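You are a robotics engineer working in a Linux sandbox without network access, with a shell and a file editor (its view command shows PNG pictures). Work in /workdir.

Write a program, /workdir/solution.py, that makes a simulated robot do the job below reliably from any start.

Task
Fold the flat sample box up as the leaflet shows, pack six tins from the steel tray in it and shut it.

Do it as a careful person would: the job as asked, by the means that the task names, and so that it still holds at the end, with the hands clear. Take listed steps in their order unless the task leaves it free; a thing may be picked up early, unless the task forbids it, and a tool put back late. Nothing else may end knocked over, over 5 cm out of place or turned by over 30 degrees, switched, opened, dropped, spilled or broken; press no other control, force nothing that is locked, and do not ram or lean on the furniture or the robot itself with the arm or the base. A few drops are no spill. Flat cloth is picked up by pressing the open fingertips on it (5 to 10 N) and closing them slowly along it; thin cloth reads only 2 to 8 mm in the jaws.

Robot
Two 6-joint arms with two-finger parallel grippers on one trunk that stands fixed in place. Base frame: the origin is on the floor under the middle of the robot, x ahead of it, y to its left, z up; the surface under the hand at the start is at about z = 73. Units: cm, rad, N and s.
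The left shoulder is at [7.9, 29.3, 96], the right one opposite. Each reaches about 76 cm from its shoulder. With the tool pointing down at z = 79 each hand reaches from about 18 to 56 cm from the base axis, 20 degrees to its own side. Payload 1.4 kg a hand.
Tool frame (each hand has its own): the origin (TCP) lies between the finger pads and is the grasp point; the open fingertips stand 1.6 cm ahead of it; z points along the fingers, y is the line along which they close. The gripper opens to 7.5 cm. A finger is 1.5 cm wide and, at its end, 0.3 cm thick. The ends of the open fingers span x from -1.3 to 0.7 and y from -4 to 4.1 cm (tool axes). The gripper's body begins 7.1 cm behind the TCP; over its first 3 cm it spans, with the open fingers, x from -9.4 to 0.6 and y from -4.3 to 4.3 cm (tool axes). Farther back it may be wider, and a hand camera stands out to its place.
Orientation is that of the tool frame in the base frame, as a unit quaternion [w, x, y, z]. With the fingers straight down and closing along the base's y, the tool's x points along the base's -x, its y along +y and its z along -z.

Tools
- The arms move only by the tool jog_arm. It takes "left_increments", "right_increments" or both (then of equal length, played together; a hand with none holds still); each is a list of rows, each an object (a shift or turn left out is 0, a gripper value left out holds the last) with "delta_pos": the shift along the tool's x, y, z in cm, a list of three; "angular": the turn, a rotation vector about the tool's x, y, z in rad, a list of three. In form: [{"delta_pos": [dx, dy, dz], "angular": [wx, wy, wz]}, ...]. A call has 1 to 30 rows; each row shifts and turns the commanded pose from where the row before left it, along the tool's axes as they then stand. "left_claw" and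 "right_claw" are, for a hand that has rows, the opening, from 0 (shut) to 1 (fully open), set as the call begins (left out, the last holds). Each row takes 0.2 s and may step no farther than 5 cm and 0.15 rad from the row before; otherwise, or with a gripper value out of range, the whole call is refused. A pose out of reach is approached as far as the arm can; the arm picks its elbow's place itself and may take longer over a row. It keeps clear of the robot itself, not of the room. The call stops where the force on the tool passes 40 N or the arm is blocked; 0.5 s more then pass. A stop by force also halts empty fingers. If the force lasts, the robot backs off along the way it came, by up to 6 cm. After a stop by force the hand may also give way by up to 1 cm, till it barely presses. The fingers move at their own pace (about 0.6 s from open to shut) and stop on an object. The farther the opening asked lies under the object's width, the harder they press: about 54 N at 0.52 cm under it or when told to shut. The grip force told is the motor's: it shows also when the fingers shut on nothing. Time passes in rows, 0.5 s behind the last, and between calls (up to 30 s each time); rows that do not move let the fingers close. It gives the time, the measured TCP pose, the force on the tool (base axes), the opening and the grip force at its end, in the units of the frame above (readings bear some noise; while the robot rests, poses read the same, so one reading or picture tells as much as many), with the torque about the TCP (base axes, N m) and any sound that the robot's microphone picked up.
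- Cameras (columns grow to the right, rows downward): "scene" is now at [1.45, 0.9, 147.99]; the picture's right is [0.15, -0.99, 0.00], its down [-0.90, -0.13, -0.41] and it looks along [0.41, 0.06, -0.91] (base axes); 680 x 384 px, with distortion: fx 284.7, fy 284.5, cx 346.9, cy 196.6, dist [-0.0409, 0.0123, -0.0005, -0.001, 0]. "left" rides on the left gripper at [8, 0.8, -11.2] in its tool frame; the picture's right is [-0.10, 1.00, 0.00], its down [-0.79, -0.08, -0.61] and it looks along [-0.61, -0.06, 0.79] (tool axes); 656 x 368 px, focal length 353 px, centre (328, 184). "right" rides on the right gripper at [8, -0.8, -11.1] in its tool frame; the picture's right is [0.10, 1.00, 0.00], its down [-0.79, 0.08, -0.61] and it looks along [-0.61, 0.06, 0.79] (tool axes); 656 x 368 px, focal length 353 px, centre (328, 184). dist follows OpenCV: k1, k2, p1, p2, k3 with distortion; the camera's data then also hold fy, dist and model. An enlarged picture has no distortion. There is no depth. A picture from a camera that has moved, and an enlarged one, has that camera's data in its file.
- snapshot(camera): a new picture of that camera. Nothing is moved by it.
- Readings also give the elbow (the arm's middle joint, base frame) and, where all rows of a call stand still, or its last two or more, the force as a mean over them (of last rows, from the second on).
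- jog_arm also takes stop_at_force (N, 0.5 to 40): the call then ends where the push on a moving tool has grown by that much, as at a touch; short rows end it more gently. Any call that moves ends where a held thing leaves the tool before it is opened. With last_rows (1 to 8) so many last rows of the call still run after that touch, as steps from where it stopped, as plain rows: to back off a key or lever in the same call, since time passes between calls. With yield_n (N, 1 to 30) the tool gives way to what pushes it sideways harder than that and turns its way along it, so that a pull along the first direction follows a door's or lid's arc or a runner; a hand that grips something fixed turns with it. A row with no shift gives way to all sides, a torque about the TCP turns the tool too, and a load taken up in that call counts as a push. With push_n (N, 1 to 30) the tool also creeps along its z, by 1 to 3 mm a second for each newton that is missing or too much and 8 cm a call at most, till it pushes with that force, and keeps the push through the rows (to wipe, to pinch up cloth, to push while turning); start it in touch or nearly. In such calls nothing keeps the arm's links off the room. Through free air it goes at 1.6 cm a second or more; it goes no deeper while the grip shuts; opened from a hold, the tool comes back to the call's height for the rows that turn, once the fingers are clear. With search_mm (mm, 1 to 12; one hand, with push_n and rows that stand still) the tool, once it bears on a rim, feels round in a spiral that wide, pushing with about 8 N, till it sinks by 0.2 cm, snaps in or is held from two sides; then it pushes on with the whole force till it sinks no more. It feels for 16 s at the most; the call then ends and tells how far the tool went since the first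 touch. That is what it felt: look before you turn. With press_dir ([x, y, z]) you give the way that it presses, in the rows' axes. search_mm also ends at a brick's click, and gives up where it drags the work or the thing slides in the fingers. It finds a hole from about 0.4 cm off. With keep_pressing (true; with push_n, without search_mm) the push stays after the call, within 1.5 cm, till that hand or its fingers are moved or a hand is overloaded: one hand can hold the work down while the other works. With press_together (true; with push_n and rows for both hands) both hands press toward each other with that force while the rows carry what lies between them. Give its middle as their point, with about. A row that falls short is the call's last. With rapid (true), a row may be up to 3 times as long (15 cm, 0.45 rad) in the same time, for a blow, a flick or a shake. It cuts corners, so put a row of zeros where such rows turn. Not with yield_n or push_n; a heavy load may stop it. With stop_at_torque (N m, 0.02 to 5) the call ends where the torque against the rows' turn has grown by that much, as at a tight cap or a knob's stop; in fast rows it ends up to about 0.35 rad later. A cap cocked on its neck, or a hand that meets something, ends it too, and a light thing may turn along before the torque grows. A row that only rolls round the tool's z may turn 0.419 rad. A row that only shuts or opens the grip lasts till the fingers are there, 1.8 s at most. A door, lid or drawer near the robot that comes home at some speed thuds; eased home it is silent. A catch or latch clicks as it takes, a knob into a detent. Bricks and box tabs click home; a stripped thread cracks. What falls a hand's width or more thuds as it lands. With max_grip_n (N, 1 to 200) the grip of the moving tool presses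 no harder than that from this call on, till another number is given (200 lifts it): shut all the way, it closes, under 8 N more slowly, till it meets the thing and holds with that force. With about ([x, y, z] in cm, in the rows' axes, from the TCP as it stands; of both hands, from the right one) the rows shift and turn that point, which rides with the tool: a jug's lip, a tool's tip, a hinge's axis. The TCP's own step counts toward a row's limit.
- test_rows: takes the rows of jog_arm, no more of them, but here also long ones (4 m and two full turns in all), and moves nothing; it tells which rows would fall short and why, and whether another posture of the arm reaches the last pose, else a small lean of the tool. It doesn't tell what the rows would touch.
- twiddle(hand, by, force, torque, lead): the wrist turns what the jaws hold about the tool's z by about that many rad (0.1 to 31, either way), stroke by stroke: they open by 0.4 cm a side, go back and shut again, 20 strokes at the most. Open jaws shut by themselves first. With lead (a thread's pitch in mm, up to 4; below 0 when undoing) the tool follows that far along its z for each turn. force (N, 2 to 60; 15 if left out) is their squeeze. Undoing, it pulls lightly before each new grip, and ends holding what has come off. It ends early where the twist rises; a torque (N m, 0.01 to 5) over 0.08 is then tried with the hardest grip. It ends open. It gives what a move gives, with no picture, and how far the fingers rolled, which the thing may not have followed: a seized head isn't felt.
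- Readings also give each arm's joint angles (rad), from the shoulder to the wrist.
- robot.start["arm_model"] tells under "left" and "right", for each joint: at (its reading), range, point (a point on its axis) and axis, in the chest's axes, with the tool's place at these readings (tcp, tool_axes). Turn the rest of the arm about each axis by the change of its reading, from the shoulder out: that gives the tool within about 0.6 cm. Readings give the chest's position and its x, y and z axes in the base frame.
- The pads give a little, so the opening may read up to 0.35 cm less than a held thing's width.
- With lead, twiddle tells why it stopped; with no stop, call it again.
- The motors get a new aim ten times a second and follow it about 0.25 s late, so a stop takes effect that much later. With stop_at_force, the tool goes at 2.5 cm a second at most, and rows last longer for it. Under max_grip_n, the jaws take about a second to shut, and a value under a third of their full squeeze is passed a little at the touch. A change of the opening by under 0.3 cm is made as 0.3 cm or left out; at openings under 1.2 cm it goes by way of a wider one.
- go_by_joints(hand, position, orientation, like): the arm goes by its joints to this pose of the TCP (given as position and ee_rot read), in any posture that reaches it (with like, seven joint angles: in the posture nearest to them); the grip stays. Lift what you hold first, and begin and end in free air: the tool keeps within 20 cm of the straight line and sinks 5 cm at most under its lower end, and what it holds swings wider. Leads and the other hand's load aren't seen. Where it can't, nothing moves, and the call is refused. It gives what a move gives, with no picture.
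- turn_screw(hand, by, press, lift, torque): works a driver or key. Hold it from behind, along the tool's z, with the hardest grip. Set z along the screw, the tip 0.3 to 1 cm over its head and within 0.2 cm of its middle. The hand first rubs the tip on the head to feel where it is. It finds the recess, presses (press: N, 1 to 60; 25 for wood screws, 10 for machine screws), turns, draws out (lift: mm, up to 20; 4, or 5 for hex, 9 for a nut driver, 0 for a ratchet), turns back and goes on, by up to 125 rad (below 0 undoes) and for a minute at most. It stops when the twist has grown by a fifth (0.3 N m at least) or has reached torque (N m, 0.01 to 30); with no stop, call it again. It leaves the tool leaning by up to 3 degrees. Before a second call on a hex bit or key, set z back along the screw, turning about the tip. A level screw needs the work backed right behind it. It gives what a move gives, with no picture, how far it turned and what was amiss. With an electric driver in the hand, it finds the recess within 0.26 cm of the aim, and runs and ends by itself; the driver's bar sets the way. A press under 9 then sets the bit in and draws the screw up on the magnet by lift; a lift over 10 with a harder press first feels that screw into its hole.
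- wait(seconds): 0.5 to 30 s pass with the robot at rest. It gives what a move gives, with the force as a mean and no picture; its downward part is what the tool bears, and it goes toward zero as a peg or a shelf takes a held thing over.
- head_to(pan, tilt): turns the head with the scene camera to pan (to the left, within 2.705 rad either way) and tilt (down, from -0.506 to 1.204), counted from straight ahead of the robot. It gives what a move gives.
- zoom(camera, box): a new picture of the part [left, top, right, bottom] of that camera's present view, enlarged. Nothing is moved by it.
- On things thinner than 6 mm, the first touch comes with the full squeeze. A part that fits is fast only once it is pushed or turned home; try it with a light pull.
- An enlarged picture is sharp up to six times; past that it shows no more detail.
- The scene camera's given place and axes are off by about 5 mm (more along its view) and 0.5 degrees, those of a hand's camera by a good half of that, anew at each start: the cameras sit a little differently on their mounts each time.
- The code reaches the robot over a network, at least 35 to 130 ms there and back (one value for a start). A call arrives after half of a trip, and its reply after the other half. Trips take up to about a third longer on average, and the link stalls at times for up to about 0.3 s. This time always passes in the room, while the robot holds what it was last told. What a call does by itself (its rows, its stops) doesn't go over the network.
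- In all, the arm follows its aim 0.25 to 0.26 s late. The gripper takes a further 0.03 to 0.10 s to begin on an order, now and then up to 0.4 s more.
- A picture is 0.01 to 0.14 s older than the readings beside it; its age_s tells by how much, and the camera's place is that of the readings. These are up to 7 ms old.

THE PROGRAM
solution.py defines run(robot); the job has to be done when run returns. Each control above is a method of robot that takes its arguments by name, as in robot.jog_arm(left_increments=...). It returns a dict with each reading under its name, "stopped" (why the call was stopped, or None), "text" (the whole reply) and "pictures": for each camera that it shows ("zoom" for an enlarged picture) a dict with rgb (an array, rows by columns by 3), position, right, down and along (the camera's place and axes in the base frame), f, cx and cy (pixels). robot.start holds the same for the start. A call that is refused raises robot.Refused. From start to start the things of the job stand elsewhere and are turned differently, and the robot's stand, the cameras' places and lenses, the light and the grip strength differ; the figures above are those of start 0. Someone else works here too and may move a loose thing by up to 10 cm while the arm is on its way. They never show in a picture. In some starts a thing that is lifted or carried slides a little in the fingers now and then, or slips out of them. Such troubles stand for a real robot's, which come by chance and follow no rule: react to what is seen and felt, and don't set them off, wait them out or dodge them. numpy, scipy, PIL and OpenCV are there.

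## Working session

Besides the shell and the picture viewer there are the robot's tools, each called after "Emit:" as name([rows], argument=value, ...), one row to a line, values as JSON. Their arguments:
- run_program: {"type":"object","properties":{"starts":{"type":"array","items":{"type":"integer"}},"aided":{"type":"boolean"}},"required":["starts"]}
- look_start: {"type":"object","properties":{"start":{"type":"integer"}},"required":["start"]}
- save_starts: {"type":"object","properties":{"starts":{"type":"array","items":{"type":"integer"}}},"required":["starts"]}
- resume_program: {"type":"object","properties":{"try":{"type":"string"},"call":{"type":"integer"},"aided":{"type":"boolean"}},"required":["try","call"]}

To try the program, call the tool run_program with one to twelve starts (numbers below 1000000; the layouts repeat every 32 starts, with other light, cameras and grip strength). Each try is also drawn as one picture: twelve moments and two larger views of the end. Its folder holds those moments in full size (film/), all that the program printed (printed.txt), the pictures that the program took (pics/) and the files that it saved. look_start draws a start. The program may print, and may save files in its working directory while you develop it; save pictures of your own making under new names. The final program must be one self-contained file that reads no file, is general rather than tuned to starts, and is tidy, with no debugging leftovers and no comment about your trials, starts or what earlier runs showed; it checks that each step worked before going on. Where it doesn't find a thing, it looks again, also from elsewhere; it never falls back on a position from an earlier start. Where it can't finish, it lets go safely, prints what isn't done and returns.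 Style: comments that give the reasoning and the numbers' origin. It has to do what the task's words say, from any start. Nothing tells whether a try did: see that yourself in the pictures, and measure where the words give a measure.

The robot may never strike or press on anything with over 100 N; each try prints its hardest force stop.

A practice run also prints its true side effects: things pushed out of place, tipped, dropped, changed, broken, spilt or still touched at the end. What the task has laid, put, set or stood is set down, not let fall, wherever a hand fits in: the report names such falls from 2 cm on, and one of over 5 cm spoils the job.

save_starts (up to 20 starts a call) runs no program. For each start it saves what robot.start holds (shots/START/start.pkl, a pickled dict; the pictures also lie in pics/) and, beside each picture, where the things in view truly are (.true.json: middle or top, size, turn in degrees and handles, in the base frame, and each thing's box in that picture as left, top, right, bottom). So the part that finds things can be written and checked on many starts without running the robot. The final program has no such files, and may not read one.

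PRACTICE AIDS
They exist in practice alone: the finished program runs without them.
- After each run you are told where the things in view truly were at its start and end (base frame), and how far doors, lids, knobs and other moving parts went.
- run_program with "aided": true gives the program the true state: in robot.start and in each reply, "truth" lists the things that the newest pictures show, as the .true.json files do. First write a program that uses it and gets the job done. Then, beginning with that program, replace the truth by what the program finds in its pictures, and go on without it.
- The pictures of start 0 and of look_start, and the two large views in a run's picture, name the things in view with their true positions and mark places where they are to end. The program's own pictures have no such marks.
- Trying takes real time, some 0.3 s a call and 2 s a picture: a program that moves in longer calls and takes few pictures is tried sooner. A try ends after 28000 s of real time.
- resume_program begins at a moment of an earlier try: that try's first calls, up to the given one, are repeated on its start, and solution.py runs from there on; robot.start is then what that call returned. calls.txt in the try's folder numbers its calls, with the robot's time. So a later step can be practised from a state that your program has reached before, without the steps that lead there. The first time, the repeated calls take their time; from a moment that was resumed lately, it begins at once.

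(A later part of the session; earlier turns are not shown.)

```bash
cd /workdir; cat dev/src/h_skills.py
```

```text
# ---------------------------------------------------------------- ways of handling card
YIELD, SET = 15.0, 0.6  # a crease keeps this share of what it was bent beyond so many degrees
STANDING = 45  # a side at a greater angle can be taken by its faces
FLAT = 12  # a panel lifted by fewer degrees has its edge within a centimetre of the table
STEEP = 42  # from this angle on its edge slides up a pad that pushes it


def rest_after(angle):
    return SET * max(angle - YIELD, 0)


def points_on(*panels):
    """Places for a fingertip on flat panels, 1.5 cm or more from their edges."""
    grid = np.mgrid[-7.5:8:2.5, -29.8:18:2.5].reshape(2, -1).T
    points = np.vstack([grid[NET[name].outside(grid) < -1.5] for name in panels])
    return np.column_stack([points, np.full(len(points), CARD)])


SIDES = ("near", "far")
# The panels that are folded in the jaws: the length from crease to edge, the
# farthest that they are bent, and the places along the crease, the best first.
PINCHED = {"near": (4.97, 138, (0, 2.5, -2.5)), "far": (4.97, 138, (0, 2.5, -2.5)), "rim": (5.34, 98, (-2.7,)),
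           "near wing": (4.14, 172, (-21.3, -19.5, -23)), "far wing": (4.14, 172, (-21.3, -19.5, -23)), "flap": (4.2, 93, (0, 3, -3))}
DOUBLE_WALL = ("front", "rim", "inner", "near front ear", "far front ear")
WALL_HEIGHT = 5.3
WALL_TOP = np.array([[u, 7.3, WALL_HEIGHT] for u in (0, 3, -3, 6, -6)])  # places for a fingertip on it, once it is locked
# The back wall's and the lid's angles once the wings have entered; the wings' roots then hold the back wall against its ears.
SHUTTING = [(87, 65), (86, 70), (86, 75), (86, 80), (86, 84), (87, 93)]
SQUARE = dict.fromkeys(("near", "far", "near front ear", "far front ear"), 89)
# Rolling the inner wall down: the front wall's angle, the bend at its top, the share left of the hand's first lean, and the opening.
ROLL = [(58, 62, 1, 5.6), (70, 74, 1, 5.6), (70, 90, 0.95, 5.4), (70, 106, 0.8, 5.0), (73, 121, 0.65, 4.4), (80, 134, 0.42, 3.7)]
TUCK_V = 6.2  # the inner wall's face is at 6.8


def front_shape(front, bend, gripped=False):
    """The creases' angles for a bend at the front wall's top, which has two.

    Pinched, the weaker crease takes nearly all; a grip that clamps the inner one leaves it to the outer.
    """
    rim = max(bend - 14, 0.6 * bend) if gripped else min(0.88 * bend, 45 + 0.22 * bend)
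    return {"front": front, "rim": rim, "inner": bend - rim}


def jaw_turn(out, lean, flip, skew):
    """Tool axes with the jaws closing across a crease; a positive lean points the fingers outward."""
    z = np.sin(rad(lean)) * out - np.cos(rad(lean)) * Z
    y = flip * (np.cos(rad(lean)) * out + np.sin(rad(lean)) * Z)
    return np.column_stack([np.cross(y, z), y, z]) @ rot(Y * rad(skew))


def pinch_states(rest, length, top):
    """One fold of a panel in the jaws: the anchor's distance from the crease, and two lists of (lean, opening, angle).

    The inner fingertip is pressed on the parent panel, the outer pad takes the
    panel's edge. First the hand leans, which lifts a low edge as it sticks to the
    pad. Then shutting lays a steep panel against the pad, and from there the
    outer fingertip can roll it down toward the anchor.
    """
    reach, height = length * np.cos(rad(rest)), length * np.sin(rad(rest))
    back = min(OPEN - reach - (0.4 if rest < FLAT else 0.6), length + 0.9)
    first = -2.3 if rest < FLAT else 2.0  # a flat edge needs the outer tip down on the table
    leaning = [(first, back + reach, rest)]
    if rest < STEEP:
        for lean in np.linspace(first, 42 if FLAT <= rest < 28 else 30, 5)[1:]:
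            slope = np.arcsin(min((height + 0.1 + back * np.sin(rad(lean))) / length, 0.9))
            leaning.append((lean, back * np.cos(rad(lean)) + length * np.cos(slope), lean + deg(slope)))
            if leaning[-1][2] > top:
                break
        if rest < 28 or top < lean + 90:
            return back, leaning, []
    else:
        # The jaws are quicker than the arm, so they never shut while the hand leans: that would ram the outer tip down.
        lean = np.clip(top - 90, first, 40 if back > 4.3 else 30)
        leaning += [(first + share * (lean - first), back + 0.5, 86 + 0.6 * share * lean) for share in (0.4, 0.7, 1)]
    shutting = [(lean, back * np.cos(rad(lean)) + CARD / 2, lean + 90)]
    if back > 4.3 and top > lean + 94:
        top = min(top, deg(np.arccos(max((0.1 - back) / length, -1))))
        for angle in np.linspace(lean + 90, top, 2 + int((top - lean - 90) / 14))[1:]:
            across, up = rolled_tip(back, lean, angle)
            shutting.append((deg(np.arctan2(up, across)), np.hypot(up, across), angle))
    return back, leaning, shutting


def rolled_tip(back, lean, angle):
    """Where the outer fingertip is, seen from the anchor, when it has rolled the panel on from lying on the leaning pad."""
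    lever = back * np.sin(rad(lean))
    return (back + lever * np.cos(rad(angle)) + CARD / 2 * np.sin(rad(angle)),
            lever * np.sin(rad(angle)) - CARD / 2 * (1 + np.cos(rad(angle))))


class Pinch:
    """The plan of one such fold."""

    def __init__(self, name, back, leaning, shutting, hand, along, flip, skew):
        self.name, self.back, self.leaning, self.shutting = name, back, leaning, shutting
        self.last_lean, _, self.top = (leaning + shutting)[-1]
        self.hand, self.along, self.flip, self.skew = hand, along, flip, skew

    def anchor(self, box):
        panel = NET[self.name]
        return apply(box, panel.pivot + self.along * np.abs(panel.axis) - self.back * panel.outward + CARD / 2 * Z)

    def pose(self, box, lean, opening, lift=0.0):
        turn = jaw_turn(box[:3, :3] @ NET[self.name].outward, lean, self.flip, self.skew)
        corner = 0.05 - 0.65 * np.sign(self.skew)
        return frame(turn, self.anchor(box) + lift * Z - turn @ [corner, -self.flip * opening / 2, TIP])


class Push:
    """The plan of a push: the tool's poses and the push's directions in the box frame."""

    def __init__(self, merit, hand, poses, stages, normals):
        self.merit, self.hand, self.poses, self.stages, self.normals = merit, hand, poses, stages, normals


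class Hands(Eyes):
    def choose(self, hand, poses, stages, cost, batch=250):
        """The best candidate by its cost and its room to spare: (merit, index), or None."""
        q, room = self.room.reach(hand, poses)
        cost = cost + 0.15 * np.abs(q[:, 0] - self.world.joints[hand]).max(1)
        order = [k for k in np.argsort(cost) if room[k].min() > 0.05]
        best = None
        for first in range(0, len(order), batch):
            some = np.array(order[first:first + batch])
            if best and best[0] > 1 - cost[some[0]] - 0.3:
                break
            spare = self.room.spare(hand, poses[some], stages)
            merit = np.where(spare > 0, np.minimum(spare, 1) - cost[some], -np.inf)
            if np.isfinite(merit.max()):
                best = max(best or (-np.inf,), (merit.max(), some[merit.argmax()]))
        return best

    def angle(self, *names):
        return sum(self.world.angles()[name] for name in names)

    def folded(self, box, **changes):
        return panel_frames({**self.world.angles(), **changes}, box)

    def plan_pinch(self, box, name, rest):
        """The best way to fold a panel on from the angle at which it rests."""
        length, top, places = PINCHED[name]
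        pair = ("rim", "inner") if name == "rim" else (name,)
        back, leaning, shutting = pinch_states(rest, length, top)
        touched = ("table", NET[name].parent, *(other for other in NET if CARRIED[name][list(NET).index(other)]))
        keys = [(leaning[0][0], OPEN, rest, lift) for lift in (length + 1.5, 0)] + [(*state, 0) for state in (leaning + shutting)[-3:]]
        # Leaning back from the front wall's top, a finger only just fits between the front ears, and may brush them.
        stages = [Stage(opening, self.folded(box, **{part: angle / len(pair) for part in pair}),
                        touched + (DOUBLE_WALL if name == "rim" and lean > 5 else ())) for lean, opening, angle, _ in keys]
        best = None
        for hand in HANDS:
            plans = [Pinch(name, back, leaning, shutting, hand, along * flip if name == "rim" else along, flip, skew)
                     for along in places for flip in (1, -1) for skew in (0, 12, -12, 25, -25)]
            plans = [plan for plan in plans if plan.anchor(box)[0] > self.room.edge + 1.5]
            if plans:
                poses = np.array([[plan.pose(box, lean, opening, lift) for lean, opening, _, lift in keys] for plan in plans])
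                cost = np.array([abs(plan.skew) / (12 if rest < FLAT else 30) + 0.03 * abs(plan.along - places[0]) for plan in plans])
                found = self.choose(hand, poses, stages, cost)
                if found and (best is None or found[0] > best[0]):
                    best = found[0], plans[found[1]]

    def pinch(self, plan):
        hand, (first, width, rest), length = plan.hand, plan.leaning[0], PINCHED[plan.name][0]
        claw, press = hand + "_claw", plan.name in SIDES and plan.top > 130
        hover = length * np.sin(rad(rest)) + 1.5
        self.unhold(OTHER[hand])
        self.approach(hand, plan.pose(np.eye(4), first, OPEN, hover), OPEN)
        box = self.world.box()
        anchor, start = plan.anchor(box), plan.pose(box, first, OPEN)
        # The anchor holds by friction, about half of its load; a flat edge needs the most squeeze.
        force, squeeze = (26 if plan.name == "flap" else 22, 16) if rest < FLAT else (25, 9) if rest < STEEP else (22, 12)
        self.move(hand, [shifted(start, hover * Z), shifted(start, 0.6 * Z)], speed=7)
        inward = -box[:3, :3] @ NET[plan.name].outward
        # As the jaws first meet a lifted edge, the load leaps by up to 14 N; that must stay under the robot's stop at 40.
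        found = self.bear_down(hand, start, anchor, *((force, (inward, 2.0)) if rest < FLAT else (20,))) @ inverse(start)

        def pressing(lean, opening, load, beside=0.0):
            return self.command(hand, found @ plan.pose(box, lean, opening), -load * Z, anchor - beside * inward)

        # The first touch passes the limit of force for a moment, so the opening is limited too, or the anchor would slide.
        narrowest = max(plan.back + 0.5, plan.leaning[-1][1] - 2.5)
        if rest < STEEP:
            self.set_jaws(hand, width - (1.2 if rest < FLAT else 0.45), squeeze if rest < FLAT else 5)
        else:
            self.play({hand: [pressing(first, narrowest, force)] * 2}, 7, **{claw: narrowest / OPEN}, max_grip_n=squeeze)
        self.play({hand: [pressing(lean, opening, force) for lean, opening, _ in plan.leaning[1:]]}, 7.5,
                  **{claw: narrowest / OPEN}, max_grip_n=squeeze)
        for lean, opening, angle in plan.shutting:
            self.play({hand: [pressing(lean, opening, 24 if angle < 135 else 28, 0.5)] * 2}, 6,
                      **{claw: (opening - 0.12) / OPEN}, max_grip_n=20)
        # From 138 degrees a side's ears wedge on the card; the outer tip alone presses it on to about 150.
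        for angle, tilt, load in ((150, 20, 20), (158, 12, 24), (166, 4, 26)) if press else ():
            across, up = rolled_tip(plan.back, 40, angle)
            pose, goal = found @ plan.pose(box, tilt, opening), apply(found, anchor - across * inward + up * Z)
            pose = shifted(pose, goal - apply(pose, [0, plan.flip * opening / 2, TIP]))
            self.play({hand: [self.command(hand, pose, load * (0.15 * inward - Z), goal)] * 2}, 5)
            if self.force(hand)[2] > 30:
                break
        if press:
            self.play({hand: [pressing(30, opening, 12)]}, 10)
        # The jaws ease off before the anchor lets go, or the springing panel would drag the card along.
        # They are quicker than the arm, so opening all the way at once would ram the lower tip down.
        lean, eased = 30 if press else plan.last_lean, min(self.world.opening[hand] + 1.2, OPEN)
        self.play({hand: [pressing(lean - 4, eased, 8)]}, 25, **{claw: eased / OPEN})
        self.play({hand: [pressing(min(lean, 20), OPEN, 5), pressing(4, OPEN, 4), pressing(4, OPEN, 0),
                          self.command(hand, plan.pose(box, 4, OPEN, length + 1.5))]}, 14, **{claw: 1.0})

    def plan_hold(self, box, hand, points, stages, touched=(), moves=()):
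        """At which of these points (box frame) this hand can press, near the floor's middle and clear of the other hand's work."""
        away = np.linalg.norm(points[:, :2] * [2, 1], axis=1)
        points = apply(box, points)
        points, away = (a[points[:, 0] > self.room.edge + 2.5] for a in (points, away))
        turns = leanings((0, 15, 30, 42), 12, 8)
        tips = finger_edges(0)
        heights = turns[:, 2] @ tips.T
        bearing = heights < heights.min(1, keepdims=True) + 0.02
        lowest = bearing @ tips / bearing.sum(1, keepdims=True)
        turns, lowest = turns[lowest[:, 2] > 1.5], lowest[lowest[:, 2] > 1.5]
        down = frames_of(turns, points[:, None] - np.einsum("cij,cj->ci", turns, lowest)).reshape(-1, 4, 4)
        cost = np.arccos(-down[:, 2, 2].clip(-1, 1)) + 0.04 * np.repeat(away, len(turns))
        poses = np.repeat(down[:, None], len(stages) + 1, 1)
        poses[:, 0, 2, 3] += 3
        poses[:, len(stages) + 1 - len(moves):, :3, 3] += np.reshape(moves, (-1, 3)) @ box[:3, :3].T
        lying = [name for name in NET if all(stage.frames[name][2, 2] > 0.999 for stage in stages)]
        found = self.choose(hand, poses, [Stage(0, stage.frames, ("table", "tin", *lying, *touched), stage.other) for stage in stages[:1] + stages], cost)
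        return found and (found[0], inverse(box) @ down[found[1]])

    def hold(self, hand, place, force):
        """Press the card on the table with shut fingers, at a pose given in the box frame, unless they do so already."""
        if hand in self.held and np.less(gap_between(self.held[hand], self.world.box() @ place), (1.2, 0.1)).all():
            return
        self.unhold(OTHER[hand])
        self.approach(hand, shifted(place, 3 * Z), 0)
        pose = self.world.box() @ place
        self.move(hand, shifted(pose, 0.5 * Z), speed=7)
        self.held[hand] = self.bear_down(hand, pose, apply(pose, TIP * Z), force)

    def following(self, box, name, point, shapes, turns, openings, sides=(1, -1), touched=(), care=0.03):
        """Fingertips come down beside a panel and follow its outer face through some shapes.

        Turns holds, for each candidate, the tool's orientation in each shape. Gives
        the candidates' poses, the stages, the pushes' directions, and a cost for
        meeting the panel with the finger's side rather than its tip.
        """
        frames = [self.folded(box, **shape) for shape in shapes]
        turns = np.broadcast_to(turns, (len(turns), len(shapes), 3, 3))
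        poses, up = (np.stack(column, 1) for column in
< truncated lines 250-398 >
..., 2])
            drawn = frames_of(upright, shut[:, :3, 3] - 5 * upright[..., 2])
            poses = np.concatenate([poses, shut[:, None], drawn[:, None]], 1)
            pushes += [self.best_push(box, hand, poses, stages + [Stage(1, done, DOUBLE_WALL), Stage(OPEN, done, DOUBLE_WALL)], normals, cost) for hand in HANDS]
        return self.with_holder(box, pushes, points_on("floor"))

    def tin_tops(self):
        """Places to hold the packed box while its back rises: a hand on the front wall would let it tip."""
        return np.array(self.room.packed) + TIN_HEIGHT / 2 * Z

    def plan_lift(self, box):
        """One hand takes the lid by its flap and raises the back wall by it.

        The flap is sprung to stay about upright, since the arm can't follow it as it leans.
        """
        course = [(0, 0, 77), (10, 9, 58), (25, 11, 48), (45, 11, 42), (65, 11, 33), (80, 11, 27), (91, 11, 22), (66, 5, 36), (40, -1, 48)]
        shapes = [{}] + [dict(zip(("back", "lid", "flap"), step)) for step in course]
        plans = self.gripping(box, "flap", -Y, dict.fromkeys((1, -1), (0, -30.3)), shapes, 3.4)
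        return self.with_holder(box, plans, self.tin_tops())

    def lid_pushes(self, box, place, course):
        """Shut fingers push the lid, at a place along and from its crease, through a course of the back wall's and the lid's angles."""
        shapes = [{}] + [{"back": back, "lid": lid} for back, lid in course]
        shares = np.interp([0] + [back + lid for back, lid in course], (100, 170), (0, 1))
        options = [(first, flip, skew) for first in (45, 52, 37) for flip in (1, -1) for skew in (0, 15, -15, 30, -30)]
        turns = np.array([[jaw_turn(box[:3, 1], first + share * (30 - first), flip, skew) for share in shares] for first, flip, skew in options])
        poses, stages, normals, cost = self.following(box, "lid", (place[0], -RIM_V - place[1]), shapes, turns, [0] * len(shapes), touched=("flap",), care=0.01)
        cost += np.array([abs(skew) / 70 + abs(45 - first) / 30 for first, _, skew in options])
        return [self.best_push(box, hand, poses, stages, normals, cost) for hand in HANDS]

    def plan_close(self, box):
        """One hand pushes the lid shut; the other holds the front wall till the wings have entered, and then tucks the flap in."""
        angles = self.world.angles()
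        course = [(angles["back"] + share * (89 - angles["back"]), max(lid, angles["lid"])) for share, lid in ((0.33, 5), (0.66, 11), (1, 17), (1, 35), (1, 50))]
        best = None
        for along in (-2.5, 0):
            for push in filter(None, self.lid_pushes(box, (along, 8.5), course + SHUTTING)):
                first = Push(push.merit, push.hand, push.poses[:-len(SHUTTING)], push.stages[:-len(SHUTTING)], None)
                held, tuck = self.with_holder(box, [first], WALL_TOP, DOUBLE_WALL), self.plan_tuck(box, push, along)
                if held and tuck and (best is None or push.merit + tuck.merit > best[0]):
                    best = push.merit + tuck.merit, (push, held[1], tuck)

    def plan_tuck(self, box, push, middle):
        """The flat of an upright finger bends the flap in by its edge, and guides it down behind the front wall.

        Only the flap's spring and its rubbing on that wall keep the lid shut, so it is bent no farther than it must be.
        """
        def edge(back, lid, flap):
            return apply(self.folded(np.eye(4), back=back, lid=lid, flap=flap)["flap"], [0, FLAP_END, 0])

        flaps = np.arange(self.world.angles()["flap"], 120)
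        tucked = [flaps[np.argmax([edge(*step, flap)[1] < TUCK_V for flap in flaps])] for step in SHUTTING]
        steps = [(0, flaps[0])] * 2 + [(0, flaps[0] + share * (tucked[0] - flaps[0])) for share in (0.3, 0.6, 0.8, 1)] + list(enumerate(tucked))[1:]
        points = np.array([edge(*SHUTTING[k], flap) for k, flap in steps])
        points[:2] = points[2] * [1, 0, 1] + np.outer(points[0, 1] + np.array([3.5, 1.0]), Y)
        points[:, 2] = np.maximum(points[:, 2], WALL_HEIGHT + 2.1)
        points[-2:] += [[0, 2.5, 0.5], [0, 4, 3]]
        options = [(along, lean, flip, skew) for along in (0, 2.5, -2.5, 5, -5) for lean in (-10, -17) for flip in (1, -1) for skew in (0, 15, -15, 30, -30)]
        poses = []
        for along, lean, flip, skew in options:
            turn = jaw_turn(Y, lean, flip, skew)
            poses.append(box @ frames_of(turn, points + along * X - turn @ [0, -0.5 * flip, TIP - 1.5]))
        sweep = self.sweep(box, push)[-len(SHUTTING):]
        stages = [Stage(0, self.folded(box, back=SHUTTING[k][0], lid=SHUTTING[k][1], flap=flap), ("flap", "lid"), sweep[k]) for k, flap in steps]
        cost = np.array([abs(along - middle) / 10 + abs(lean + 10) / 25 + abs(skew) / 60 for along, lean, _, skew in options])
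        return self.best_push(box, OTHER[push.hand], np.array(poses), stages, [-box[:3, 1]] * len(stages), cost)

    def lead(self, push, steps, most=27):
        """Take a push through some of its steps, pressing down with no more than so many newtons."""
        hand, box = push.hand, self.world.box()
        for k in steps:
            pose, normal = box @ push.poses[k], box[:3, :3] @ push.normals[k]
            for _ in range(2):
                self.steer({hand: pose}, **{hand + "_claw": push.stages[k].opening / OPEN}, max_grip_n=30)
                if self.force(hand)[2] > most:
                    raise Jam("the card has jammed")
                lag = (apply(pose, TIP * Z) - apply(self.world.tool(hand), TIP * Z)) @ normal
                if lag < (0.35 if k == steps[-1] else 0.6):
                    break

    def push(self, push, last=None):
        """Run a push up to its last pose under load, or up to the one before last."""
        hand = push.hand
        self.approach(hand, push.poses[0], push.stages[0].opening)
        poses = self.world.box() @ push.poses
        self.move(hand, poses[:2], speed=7)
        self.lead(push, range(len(push.normals))[2:last])
        return poses

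    def roll(self, push):
        """Roll the inner wall down, then shut the jaws on the double wall so that its tabs reach their slots."""
        hand = push.hand
        _, _, _, eased, *_, shut, drawn = self.push(push, 4)
        # The descending top wedges the ears inward. Eased off, they spring back, but a little lower each time.
        for most in (11, 14, 18, 24):
            with suppress(Jam):
                self.lead(push, range(4, len(push.normals)), most)
                break
            self.move(hand, eased, speed=7, opening=push.stages[3].opening)
        else:
            raise Jam("the ears block the inner wall")
        leaning = turn_about(apply(shut, TIP * Z), rad(-17) * self.world.box()[:3, 0]) @ shut
        self.steer({hand: shut}, **{hand + "_claw": 2 / OPEN})
        self.move(hand, [shut] * 5, speed=5, opening=0, grip=200)
        for _ in range(4):
            if self.clicks >= 2:
                break
            self.move(hand, [shut, shut, leaning], speed=5, opening=0, grip=12 if self.world.opening[hand] < 1.1 else 200)
            self.move(hand, [leaning] * 3 + [shut] * 2, speed=4, opening=0, grip=200)
        self.unhold(OTHER[hand])  # the box now turns square to the pads
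        self.set_jaws(hand, OPEN)  # wide, or a wall that springs open would cling between the fingers
        self.move(hand, drawn, speed=8)

    def plan_press(self, box, points, touched):
        """A hand and its pose to press on one of these points (box frame)."""
        found = {hand: self.plan_hold(box, hand, points, [Stage(0, self.folded(box))], touched) for hand in HANDS}
        return max(((plan[0], hand, plan[1]) for hand, plan in found.items() if plan), key=lambda plan: plan[0], default=(0,))[1:]

    def press(self, hand, place, forces):
        self.hold(hand, place, forces[0])
        for force in forces[1:]:
            self.move(hand, [self.held[hand]] * 2, speed=4, push=-force * Z)
        self.unhold(hand)

    def close(self, push, tuck):
        """With the front wall held, push the lid over. The holder then lets go, and tucks the flap in as the lid comes down."""
        hand, other, first = push.hand, tuck.hand, len(push.poses) - len(SHUTTING)
        self.push(push, first)
        held, box = self.held.pop(other), self.world.box()
        self.move(other, [shifted(held, box[:3, :3] @ way) for way in ([0, 0, 0], [0, 1, 1.2], [0, 6, 2])], speed=8)
        self.lead(push, [first])
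        self.world = self.world.supposing(dict(zip(("back", "lid"), SHUTTING[0])))
        self.travel(other, box @ tuck.poses[0])
        self.check(other)
        box = self.world.box()
        self.move(other, box @ tuck.poses[1], speed=6)
        self.lead(tuck, range(2, 6))
        for k in (1, 2, 3):
            self.steer({hand: box @ push.poses[first + k], other: box @ tuck.poses[5 + k]}, speed=5)
        self.steer({hand: box @ push.poses[first + 3]}, speed=5)
        self.move(other, box @ tuck.poses[-2:], speed=7)
        self.lead(push, [first + 4, first + 5])
        down = box @ push.poses[-1]
        self.move(hand, [down, shifted(down, 3 * Z)], speed=4)
        self.move(hand, shifted(down, 12 * Z - 5 * box[:3, 1]), speed=8)

    def plan_drag(self, box, goal):
        """Shut fingers press on the floor panel and draw the flat box along: it slides more easily on the table than under them."""
        way, shares = (goal[:3, 3] - box[:3, 3]) @ box[:3, :3], (0.33, 0.66, 1)
        stages = [Stage(0, self.folded(between(box, goal, share))) for share in (0, *shares)]
        points = points_on("floor")
        points = points[np.minimum(apply(box, points), apply(goal, points))[:, 0] > self.room.edge + 3]
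        found = {hand: self.plan_hold(box, hand, points, stages, moves=np.outer(shares, way)) for hand in HANDS if len(points)}
        return max(((plan[0], hand, plan[1]) for hand, plan in found.items() if plan), key=lambda plan: plan[0], default=(0,))[1:]

    def drag(self, hand, place, goal):
        self.hold(hand, place, 12)
        way = goal[:3, 3] - self.world.box()[:3, 3]
        steps = 1 + int(np.linalg.norm(way) / 4)
        for _ in range(steps):  # the push is kept by feel; the arm gives about a centimetre to 12 N
            self.held[hand] = shifted(self.held[hand], way / steps + np.clip((self.force(hand)[2] - 13) / 12, -0.3, 0.3) * Z)
            self.move(hand, self.held[hand], speed=6, push=4 * unit(way) - 12 * Z)

    def plan_slide(self, box, goal):
        """A hand takes a standing side by its faces and slides the box to the goal."""
        angles, frames, best = self.world.angles(), self.folded(np.eye(4)), None
        course = [between(box, goal, share) for share in np.linspace(0, 1, 7)]
        for name in [name for name in SIDES if angles[name] > STANDING]:
            out = frames[name][:3, :3] @ NET[name].outward
            options = [(along, flip, skew) for along in (0, 3, -3) for flip in (1, -1) for skew in (0, 20, -20, 35, -35)]
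            grips = np.array([frame(axes(-out, flip * Y) @ rot(Y * rad(skew)),
                                    apply(frames[name], NET[name].pivot + 3.6 * NET[name].outward + along * Y))
                              for along, flip, skew in options])
            drawn = frame(p=4.5 * out) @ grips
            poses = np.stack([box @ drawn, *(at @ grips for at in course), goal @ drawn], 1)
            stages = [Stage(3.5, self.folded(at), (name,)) for at in (box, *course, goal)]
            for hand in HANDS:
                found = self.choose(hand, poses, stages, np.array([abs(skew) / 50 + abs(along) / 20 for along, _, skew in options]))
                if found and (best is None or found[0] > best[0]):
                    best = found[0], (hand, (grips[found[1]], drawn[found[1]]))

    def slide(self, hand, places, goal):
        grip, drawn = places
        self.unhold(OTHER[hand])
        self.approach(hand, drawn, 3.5)
        box = self.world.box()
        self.move(hand, [box @ drawn, box @ grip], speed=7)
        self.set_jaws(hand, 0, 25, rows=5)
        self.move(hand, [between(box, goal, share) @ grip for share in np.linspace(0, 1, 7)[1:]], speed=7)
        self.set_jaws(hand, 3.5)
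        self.move(hand, goal @ drawn, speed=8)

    def shift_box(self, suits, count=150, settle=False):
        """Take the box to the first of so many places that suits. With settle it is left alone if it lies about as well already."""
        box, upright = self.world.box(), max(self.world.angles()[name] for name in SIDES) > STANDING
        plan, move = (self.plan_slide, self.slide) if upright else (self.plan_drag, self.drag)
        yaws = [deg(yaw_of(box)), *(np.arange(-15, 37, 7) if upright else ())]  # a drag can't turn it
        goals = (goal for goal in self.room.places(yaws) if self.room.margin(self.folded(goal)) > 1.2)
        least = min(self.room.margin(self.folded(box)), 0) - 0.3
        for goal in islice(goals, count):
            if np.less(gap_between(box, goal), (2.5, rad(7)) if settle else (1, rad(2))).all():
                if settle and suits(box):
                    break
            elif all(self.room.margin(self.folded(between(box, goal, share))) > least for share in (0.2, 0.4, 0.6, 0.8)):
                way = suits(goal) and plan(box, goal)
                if way:
                    move(*way, goal)
                    self.world.put_box(goal, 1.5)
                    self.survey()
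                    return True
        return False

    def let_go(self):
        """After a mishap: ease off, open the jaws and draw back along the fingers. Among the tins they open only a little."""
        for hand in sorted(set(HANDS) - set(self.carrying), key=lambda hand: hand in self.held):
            tool, opening = self.world.tool(hand), self.world.opening[hand]
            self.held.pop(hand, None)
            if gap_between(tool, PARKED[hand])[0] > 5:
                with suppress(Trouble):
                    self.move(hand, [tool] * 3, opening=0 if opening < 0.05 else opening + 1.6 if self.room.packed else OPEN)
                with suppress(Trouble):
                    self.draw_back(hand, tool)

    def arrange(self, planner):
        """A plan for a step. Where the box lies badly for it, it is first moved to a better place.

        Failing that, the hands may pass closer to the card, which gives way if they brush it.
        """
        if self.room.margin(self.world.frames()) < -1:  # the work has drawn it too near the table's edge
            self.shift_box(planner, 40)
        try:
            for self.room.leniency, count in ((0, 40), (0, 40), (0.4, 40), (0.8, 150), (0.8, 0)):
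                plan = planner(self.world.box())
                if plan:
                    return plan
                self.shift_box(planner, count)
        finally:
            self.room.leniency = 0
        raise Trouble("the hands can't reach the box for this")
```

```bash
cd /workdir; sed -n 248,400p dev/src/h_skills.py
```

```text
        turns = np.broadcast_to(turns, (len(turns), len(shapes), 3, 3))
        poses, up = (np.stack(column, 1) for column in
                        zip(*(touching(turns[:, k], at[name], name, point, -1, openings[k], sides) for k, at in enumerate(frames))))
        normals = [at[name][:3, 2] for at in frames]
        poses = np.concatenate([poses[:, :1], poses], 1)
        poses[:, :2, :3, 3] -= 1.2 * unit(normals[0] * [1, 1, 0])
        lowest = (poses[:, 1, 2, :3] @ finger_edges(openings[0]).T).min(1) + poses[:, 1, 2, 3] - TABLE_Z
        poses[:, :2, 2, 3] += np.maximum(0.35 - lowest, 0)[:, None] + [2, 0]
        poses[:, 0, :3, 3] -= 3.5 * poses[:, 0, :3, 2]
        cost = (care * up).sum(1) + np.maximum(0.35 - lowest, 0)
        stages = [Stage(opening, at, (name, *touched)) for opening, at in zip(openings, frames)]
        stages[0].touched += ("table",)
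        return poses, [Stage(openings[0], frames[0]), *stages], [normals[0], *normals], cost

    def best_push(self, box, hand, poses, stages, normals, cost):
        found = self.choose(hand, poses, stages, cost)
        return found and Push(found[0], hand, inverse(box) @ poses[found[1]], stages, np.array(normals) @ box[:3, :3])

    def sweep(self, box, push):
        return np.array([arm_balls(push.hand, pose, arm_angles(push.hand, pose)[0], stage.opening)
                         for pose, stage in zip(box @ push.poses, push.stages)])

    def with_holder(self, box, pushes, points, touched=(), moves=()):
        """The best of these pushes for which the other hand can hold the card: (push, the holder's pose)."""
        best = None
        for push in sorted(filter(None, pushes), key=lambda push: -push.merit)[:3]:
            sweep = self.sweep(box, push)
            still = len(sweep) - len(moves)
            stages = [Stage(0, push.stages[0].frames, other=sweep[:still]), *push.stages[still - 1:0:-2]]
            stages += [Stage(0, push.stages[k].frames, other=sweep[k - 1:k + 1]) for k in range(still, len(sweep))]
            found = self.plan_hold(box, OTHER[push.hand], points, stages, touched, moves)
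            if found and (best is None or found[0] + push.merit > best[0]):
                best = found[0] + push.merit, (push, found[1])

    def gripping(self, box, name, way, points, shapes, opening, touched=()):
        """A hand comes from a direction (of the flat net), takes a panel by its faces and leads it through shapes.

        Points gives the grip's place for each of the hand's two ways round. The
        first shape is the present one, the last but one is passed on the way
        back, and in the last the jaws let go. Gives the best plan for each hand.
        """
        options = [(flip, skew) for flip in (1, -1) for skew in (0, 12, -12, 24, -24)]
        grips = np.array([frame(axes(-way, flip * np.cross(Z, way)) @ rot(Y * rad(skew)), [*points[flip], CARD / 2])
                          for flip, skew in options])
        frames = [self.folded(box, **shape) for shape in shapes[:1] + shapes + shapes[-1:]]
        poses = np.stack([at[name] @ grips for at in frames], 1)
        poses[:, :2, :3, :3] = poses[:, 2:3, :3, :3]
        depth = ((NET[name].outline - points[1]) @ way[:2]).max()
        for k in (0, -1):
            poses[:, k, :3, 3] += (depth + 3.2) * frames[k][name][:3, :3] @ way
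        stages = [Stage(width, at, (name, NET[name].parent, *touched))
                  for width, at in zip([opening] * 2 + [CARD] * (len(shapes) - 2) + [2.0] * 2, frames)]
        cost = np.array([abs(skew) / 30 + opening / 7 for _, skew in options])
        return [self.best_push(box, hand, poses, stages, [Z] * len(stages), cost) for hand in HANDS]

    def turn(self, plan, grip=30):
        hand = plan.hand
        self.approach(hand, plan.poses[0], plan.stages[0].opening)
        poses = self.world.box() @ plan.poses
        self.move(hand, poses[:2], speed=7)
        self.move(hand, [between(poses[1], poses[2], share) for share in (0.25, 0.5, 0.75, 1, 1)], opening=0, grip=grip)
        if self.world.opening[hand] < 0.1:
            raise Trouble("the jaws have missed the card")
        self.move(hand, poses[3:-3], speed=8)
        self.steer({hand: poses[-4]})
        self.move(hand, poses[-3:-1], speed=10)
        self.set_jaws(hand, plan.stages[-1].opening, rows=2)
        self.move(hand, poses[-1], speed=10)

    def plan_ear(self, box, name, top):
        """One hand takes an ear from above and turns it about its crease, while the other holds the card.

        A folded side is soft: a mere push on an ear leans it in by 14 degrees, and the
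        ear's corner then jams on the card below. The grip keeps the side as it stands.
        To spare the wrist's roll, the open jaws may come down turned ahead of the ear.
        """
        angles, side = self.world.angles(), NET[name].parent
        signs, after = np.sign(NET[name].outline[0]), rest_after(top) - 8
        # With the fingers' slanted edges toward the crease, the grip lies farther out on the ear.
        points = {flip: signs * (13.5, EAR_V + 3.6 + 0.9 * flip * signs.prod()) for flip in (1, -1)}
        plans = []
        for lead in (0, 18, 36):
            shapes = [{}] + [{side: min(angles[side], 84), name: angle} for angle in np.linspace(angles[name] + lead, top, 7)]
            shapes += [{side: 86, name: (top + after) / 2}, {side: 86, name: after}]
            plans += self.gripping(box, name, signs[0] * X, points, shapes, 2.6 + lead / 18)
        return self.with_holder(box, plans, points_on("inner", "front", "lid", "back", "floor"))

    def plan_flatten(self, box, name):
        """Shut fingers push a back ear round till it lies on its side, which the locked front wall now holds.

        The rising back wall meets an ear's lower edge, and below 85 degrees it
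        does so within the friction's cone. No grip turns an ear far enough for that.
        """
        signs, rest = np.sign(NET[name].outline[0]), self.world.angles()[name]
        shapes = [{}] + [{name: angle} for angle in (*np.linspace(rest + 15, 176, 5), 135, 95, 75)]
        shares = np.interp([rest] + [shape[name] for shape in shapes[1:]], (rest, 176), (0, 1))
        options = [(first, last, lean, flip, skew) for first, last in ((90, 180), (105, 165), (120, 150), (90, 135), (135, 180))
                   for lean in (20, 8) for flip in (1, -1) for skew in (0, 15, -15, 30, -30)]
        turns = np.array([[jaw_turn(box[:3, :3] @ rot(Z * rad(first + share * (last - first)) * signs.prod()) @ (-signs[0] * X), lean, flip, skew)
                           for share in shares] for first, last, lean, flip, skew in options])
        poses, stages, normals, cost = self.following(box, name, signs * (13, 10.9), shapes, turns, [0] * len(shapes), touched=(NET[name].parent,))
        cost += np.array([abs(skew) / 70 + (90 - last + first) / 150 for first, last, _, _, skew in options])
        pushes = [self.best_push(box, hand, poses, stages, normals[:-3], cost) for hand in HANDS]
        return self.with_holder(box, pushes, WALL_TOP, DOUBLE_WALL)

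    def plan_bend(self, box, top):
        """One hand takes the inner wall and bends it over, while the table bears the foot of the leaning front wall."""
        front, rest = self.angle("front"), self.angle("rim", "inner")
        low, after = min(front, 27), rest_after(top - YIELD)
        course = list(zip(np.linspace(front, low, 6), np.linspace(rest, top, 6))) + [(low + 10, (top + after) / 2), (44, after)]
        points = {flip: (-2 * flip, RIM_V - 0.1 + TIP) for flip in (1, -1)}
        plans = self.gripping(box, "inner", Y, points, [{}] + [front_shape(*step, gripped=True) for step in course], 3.0, DOUBLE_WALL)
        return max(filter(None, plans), key=lambda plan: plan.merit, default=None)

    def plan_scoop(self, box):
        """Shut fingers go under the inner wall's lifted edge and push the front wall upright by it.

        The front crease has the longest lever, so it yields while the others only spring by 30 degrees.
        """
        front, rest = self.angle("front"), self.angle("rim", "inner")
        rising = [(angle, rest + 27) for angle in np.linspace(front + 8, 88, 5)]
        shapes = [{}] + [front_shape(*step) for step in rising + [(66, rest + 12), (40, rest - 4)]]
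        options = [(first, last, flip, skew) for first in (-35, -45) for last in (-25, -35, -45) for flip in (1, -1) for skew in (0, 12, -12, 22, -22)]
        turns = np.array([[jaw_turn(box[:3, 1], first + share * (last - first), flip, skew) for share in (0, 0, 0.25, 0.5, 0.75, 1, 1, 1)]
                          for first, last, flip, skew in options])
        poses, stages, normals, cost = self.following(box, "inner", (0, 16.7), shapes, turns, [0] * len(shapes), touched=("rim", "front"))
        cost += np.array([abs(skew) / 70 for *_, skew in options])
        return self.with_holder(box, [self.best_push(box, hand, poses, stages, normals[:-2], cost) for hand in HANDS], points_on("floor"))

    def plan_roll(self, box):
        """Open jaws go astride the front wall: one finger takes the inner wall over the ears and down, the other backs the wall.

        The ears stand a little proud. A wall that rose while its top sloped up over them would wedge them inward,
        where they block the fold. So it waits at 70 degrees till the inner wall slopes down.
        """
        rest = self.angle("rim", "inner")
        shapes = [{}] + [front_shape(front, max(bend, rest + 10)) for front, bend, _, _ in ROLL]
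        for shape in shapes[-3:]:  # by then the wall's top has pressed the ears down
            shape.update(SQUARE)
        course = ROLL[:1] + ROLL
        options = [(first, last, skew) for first in (-42, -32) for last in (0, -7) for skew in (0, 12, -12, 22, -22)]
        cost = np.array([abs(first + 42) / 40 + abs(last) / 15 + abs(skew) / 70 for first, last, skew in options])
        done = self.folded(box, **front_shape(90, 180), **SQUARE)
        pushes = []
        for flip in (1, -1):
            turns = np.array([[jaw_turn(box[:3, 1], last + step[2] * (first - last), flip, skew) for step in course]
                              for first, last, skew in options])
            poses, stages, normals, _ = self.following(box, "inner", (0, 16.7), shapes, turns, [step[3] for step in course], (-flip,), DOUBLE_WALL)
            upright = np.array([jaw_turn(box[:3, 1], last, flip, skew) for _, last, skew in options])
            shut = frames_of(upright, apply(box, [0, 7.3, 2.6]) - TIP * upright[..., 2])
            drawn = frames_of(upright, shut[:, :3, 3] - 5 * upright[..., 2])
            poses = np.concatenate([poses, shut[:, None], drawn[:, None]], 1)
```

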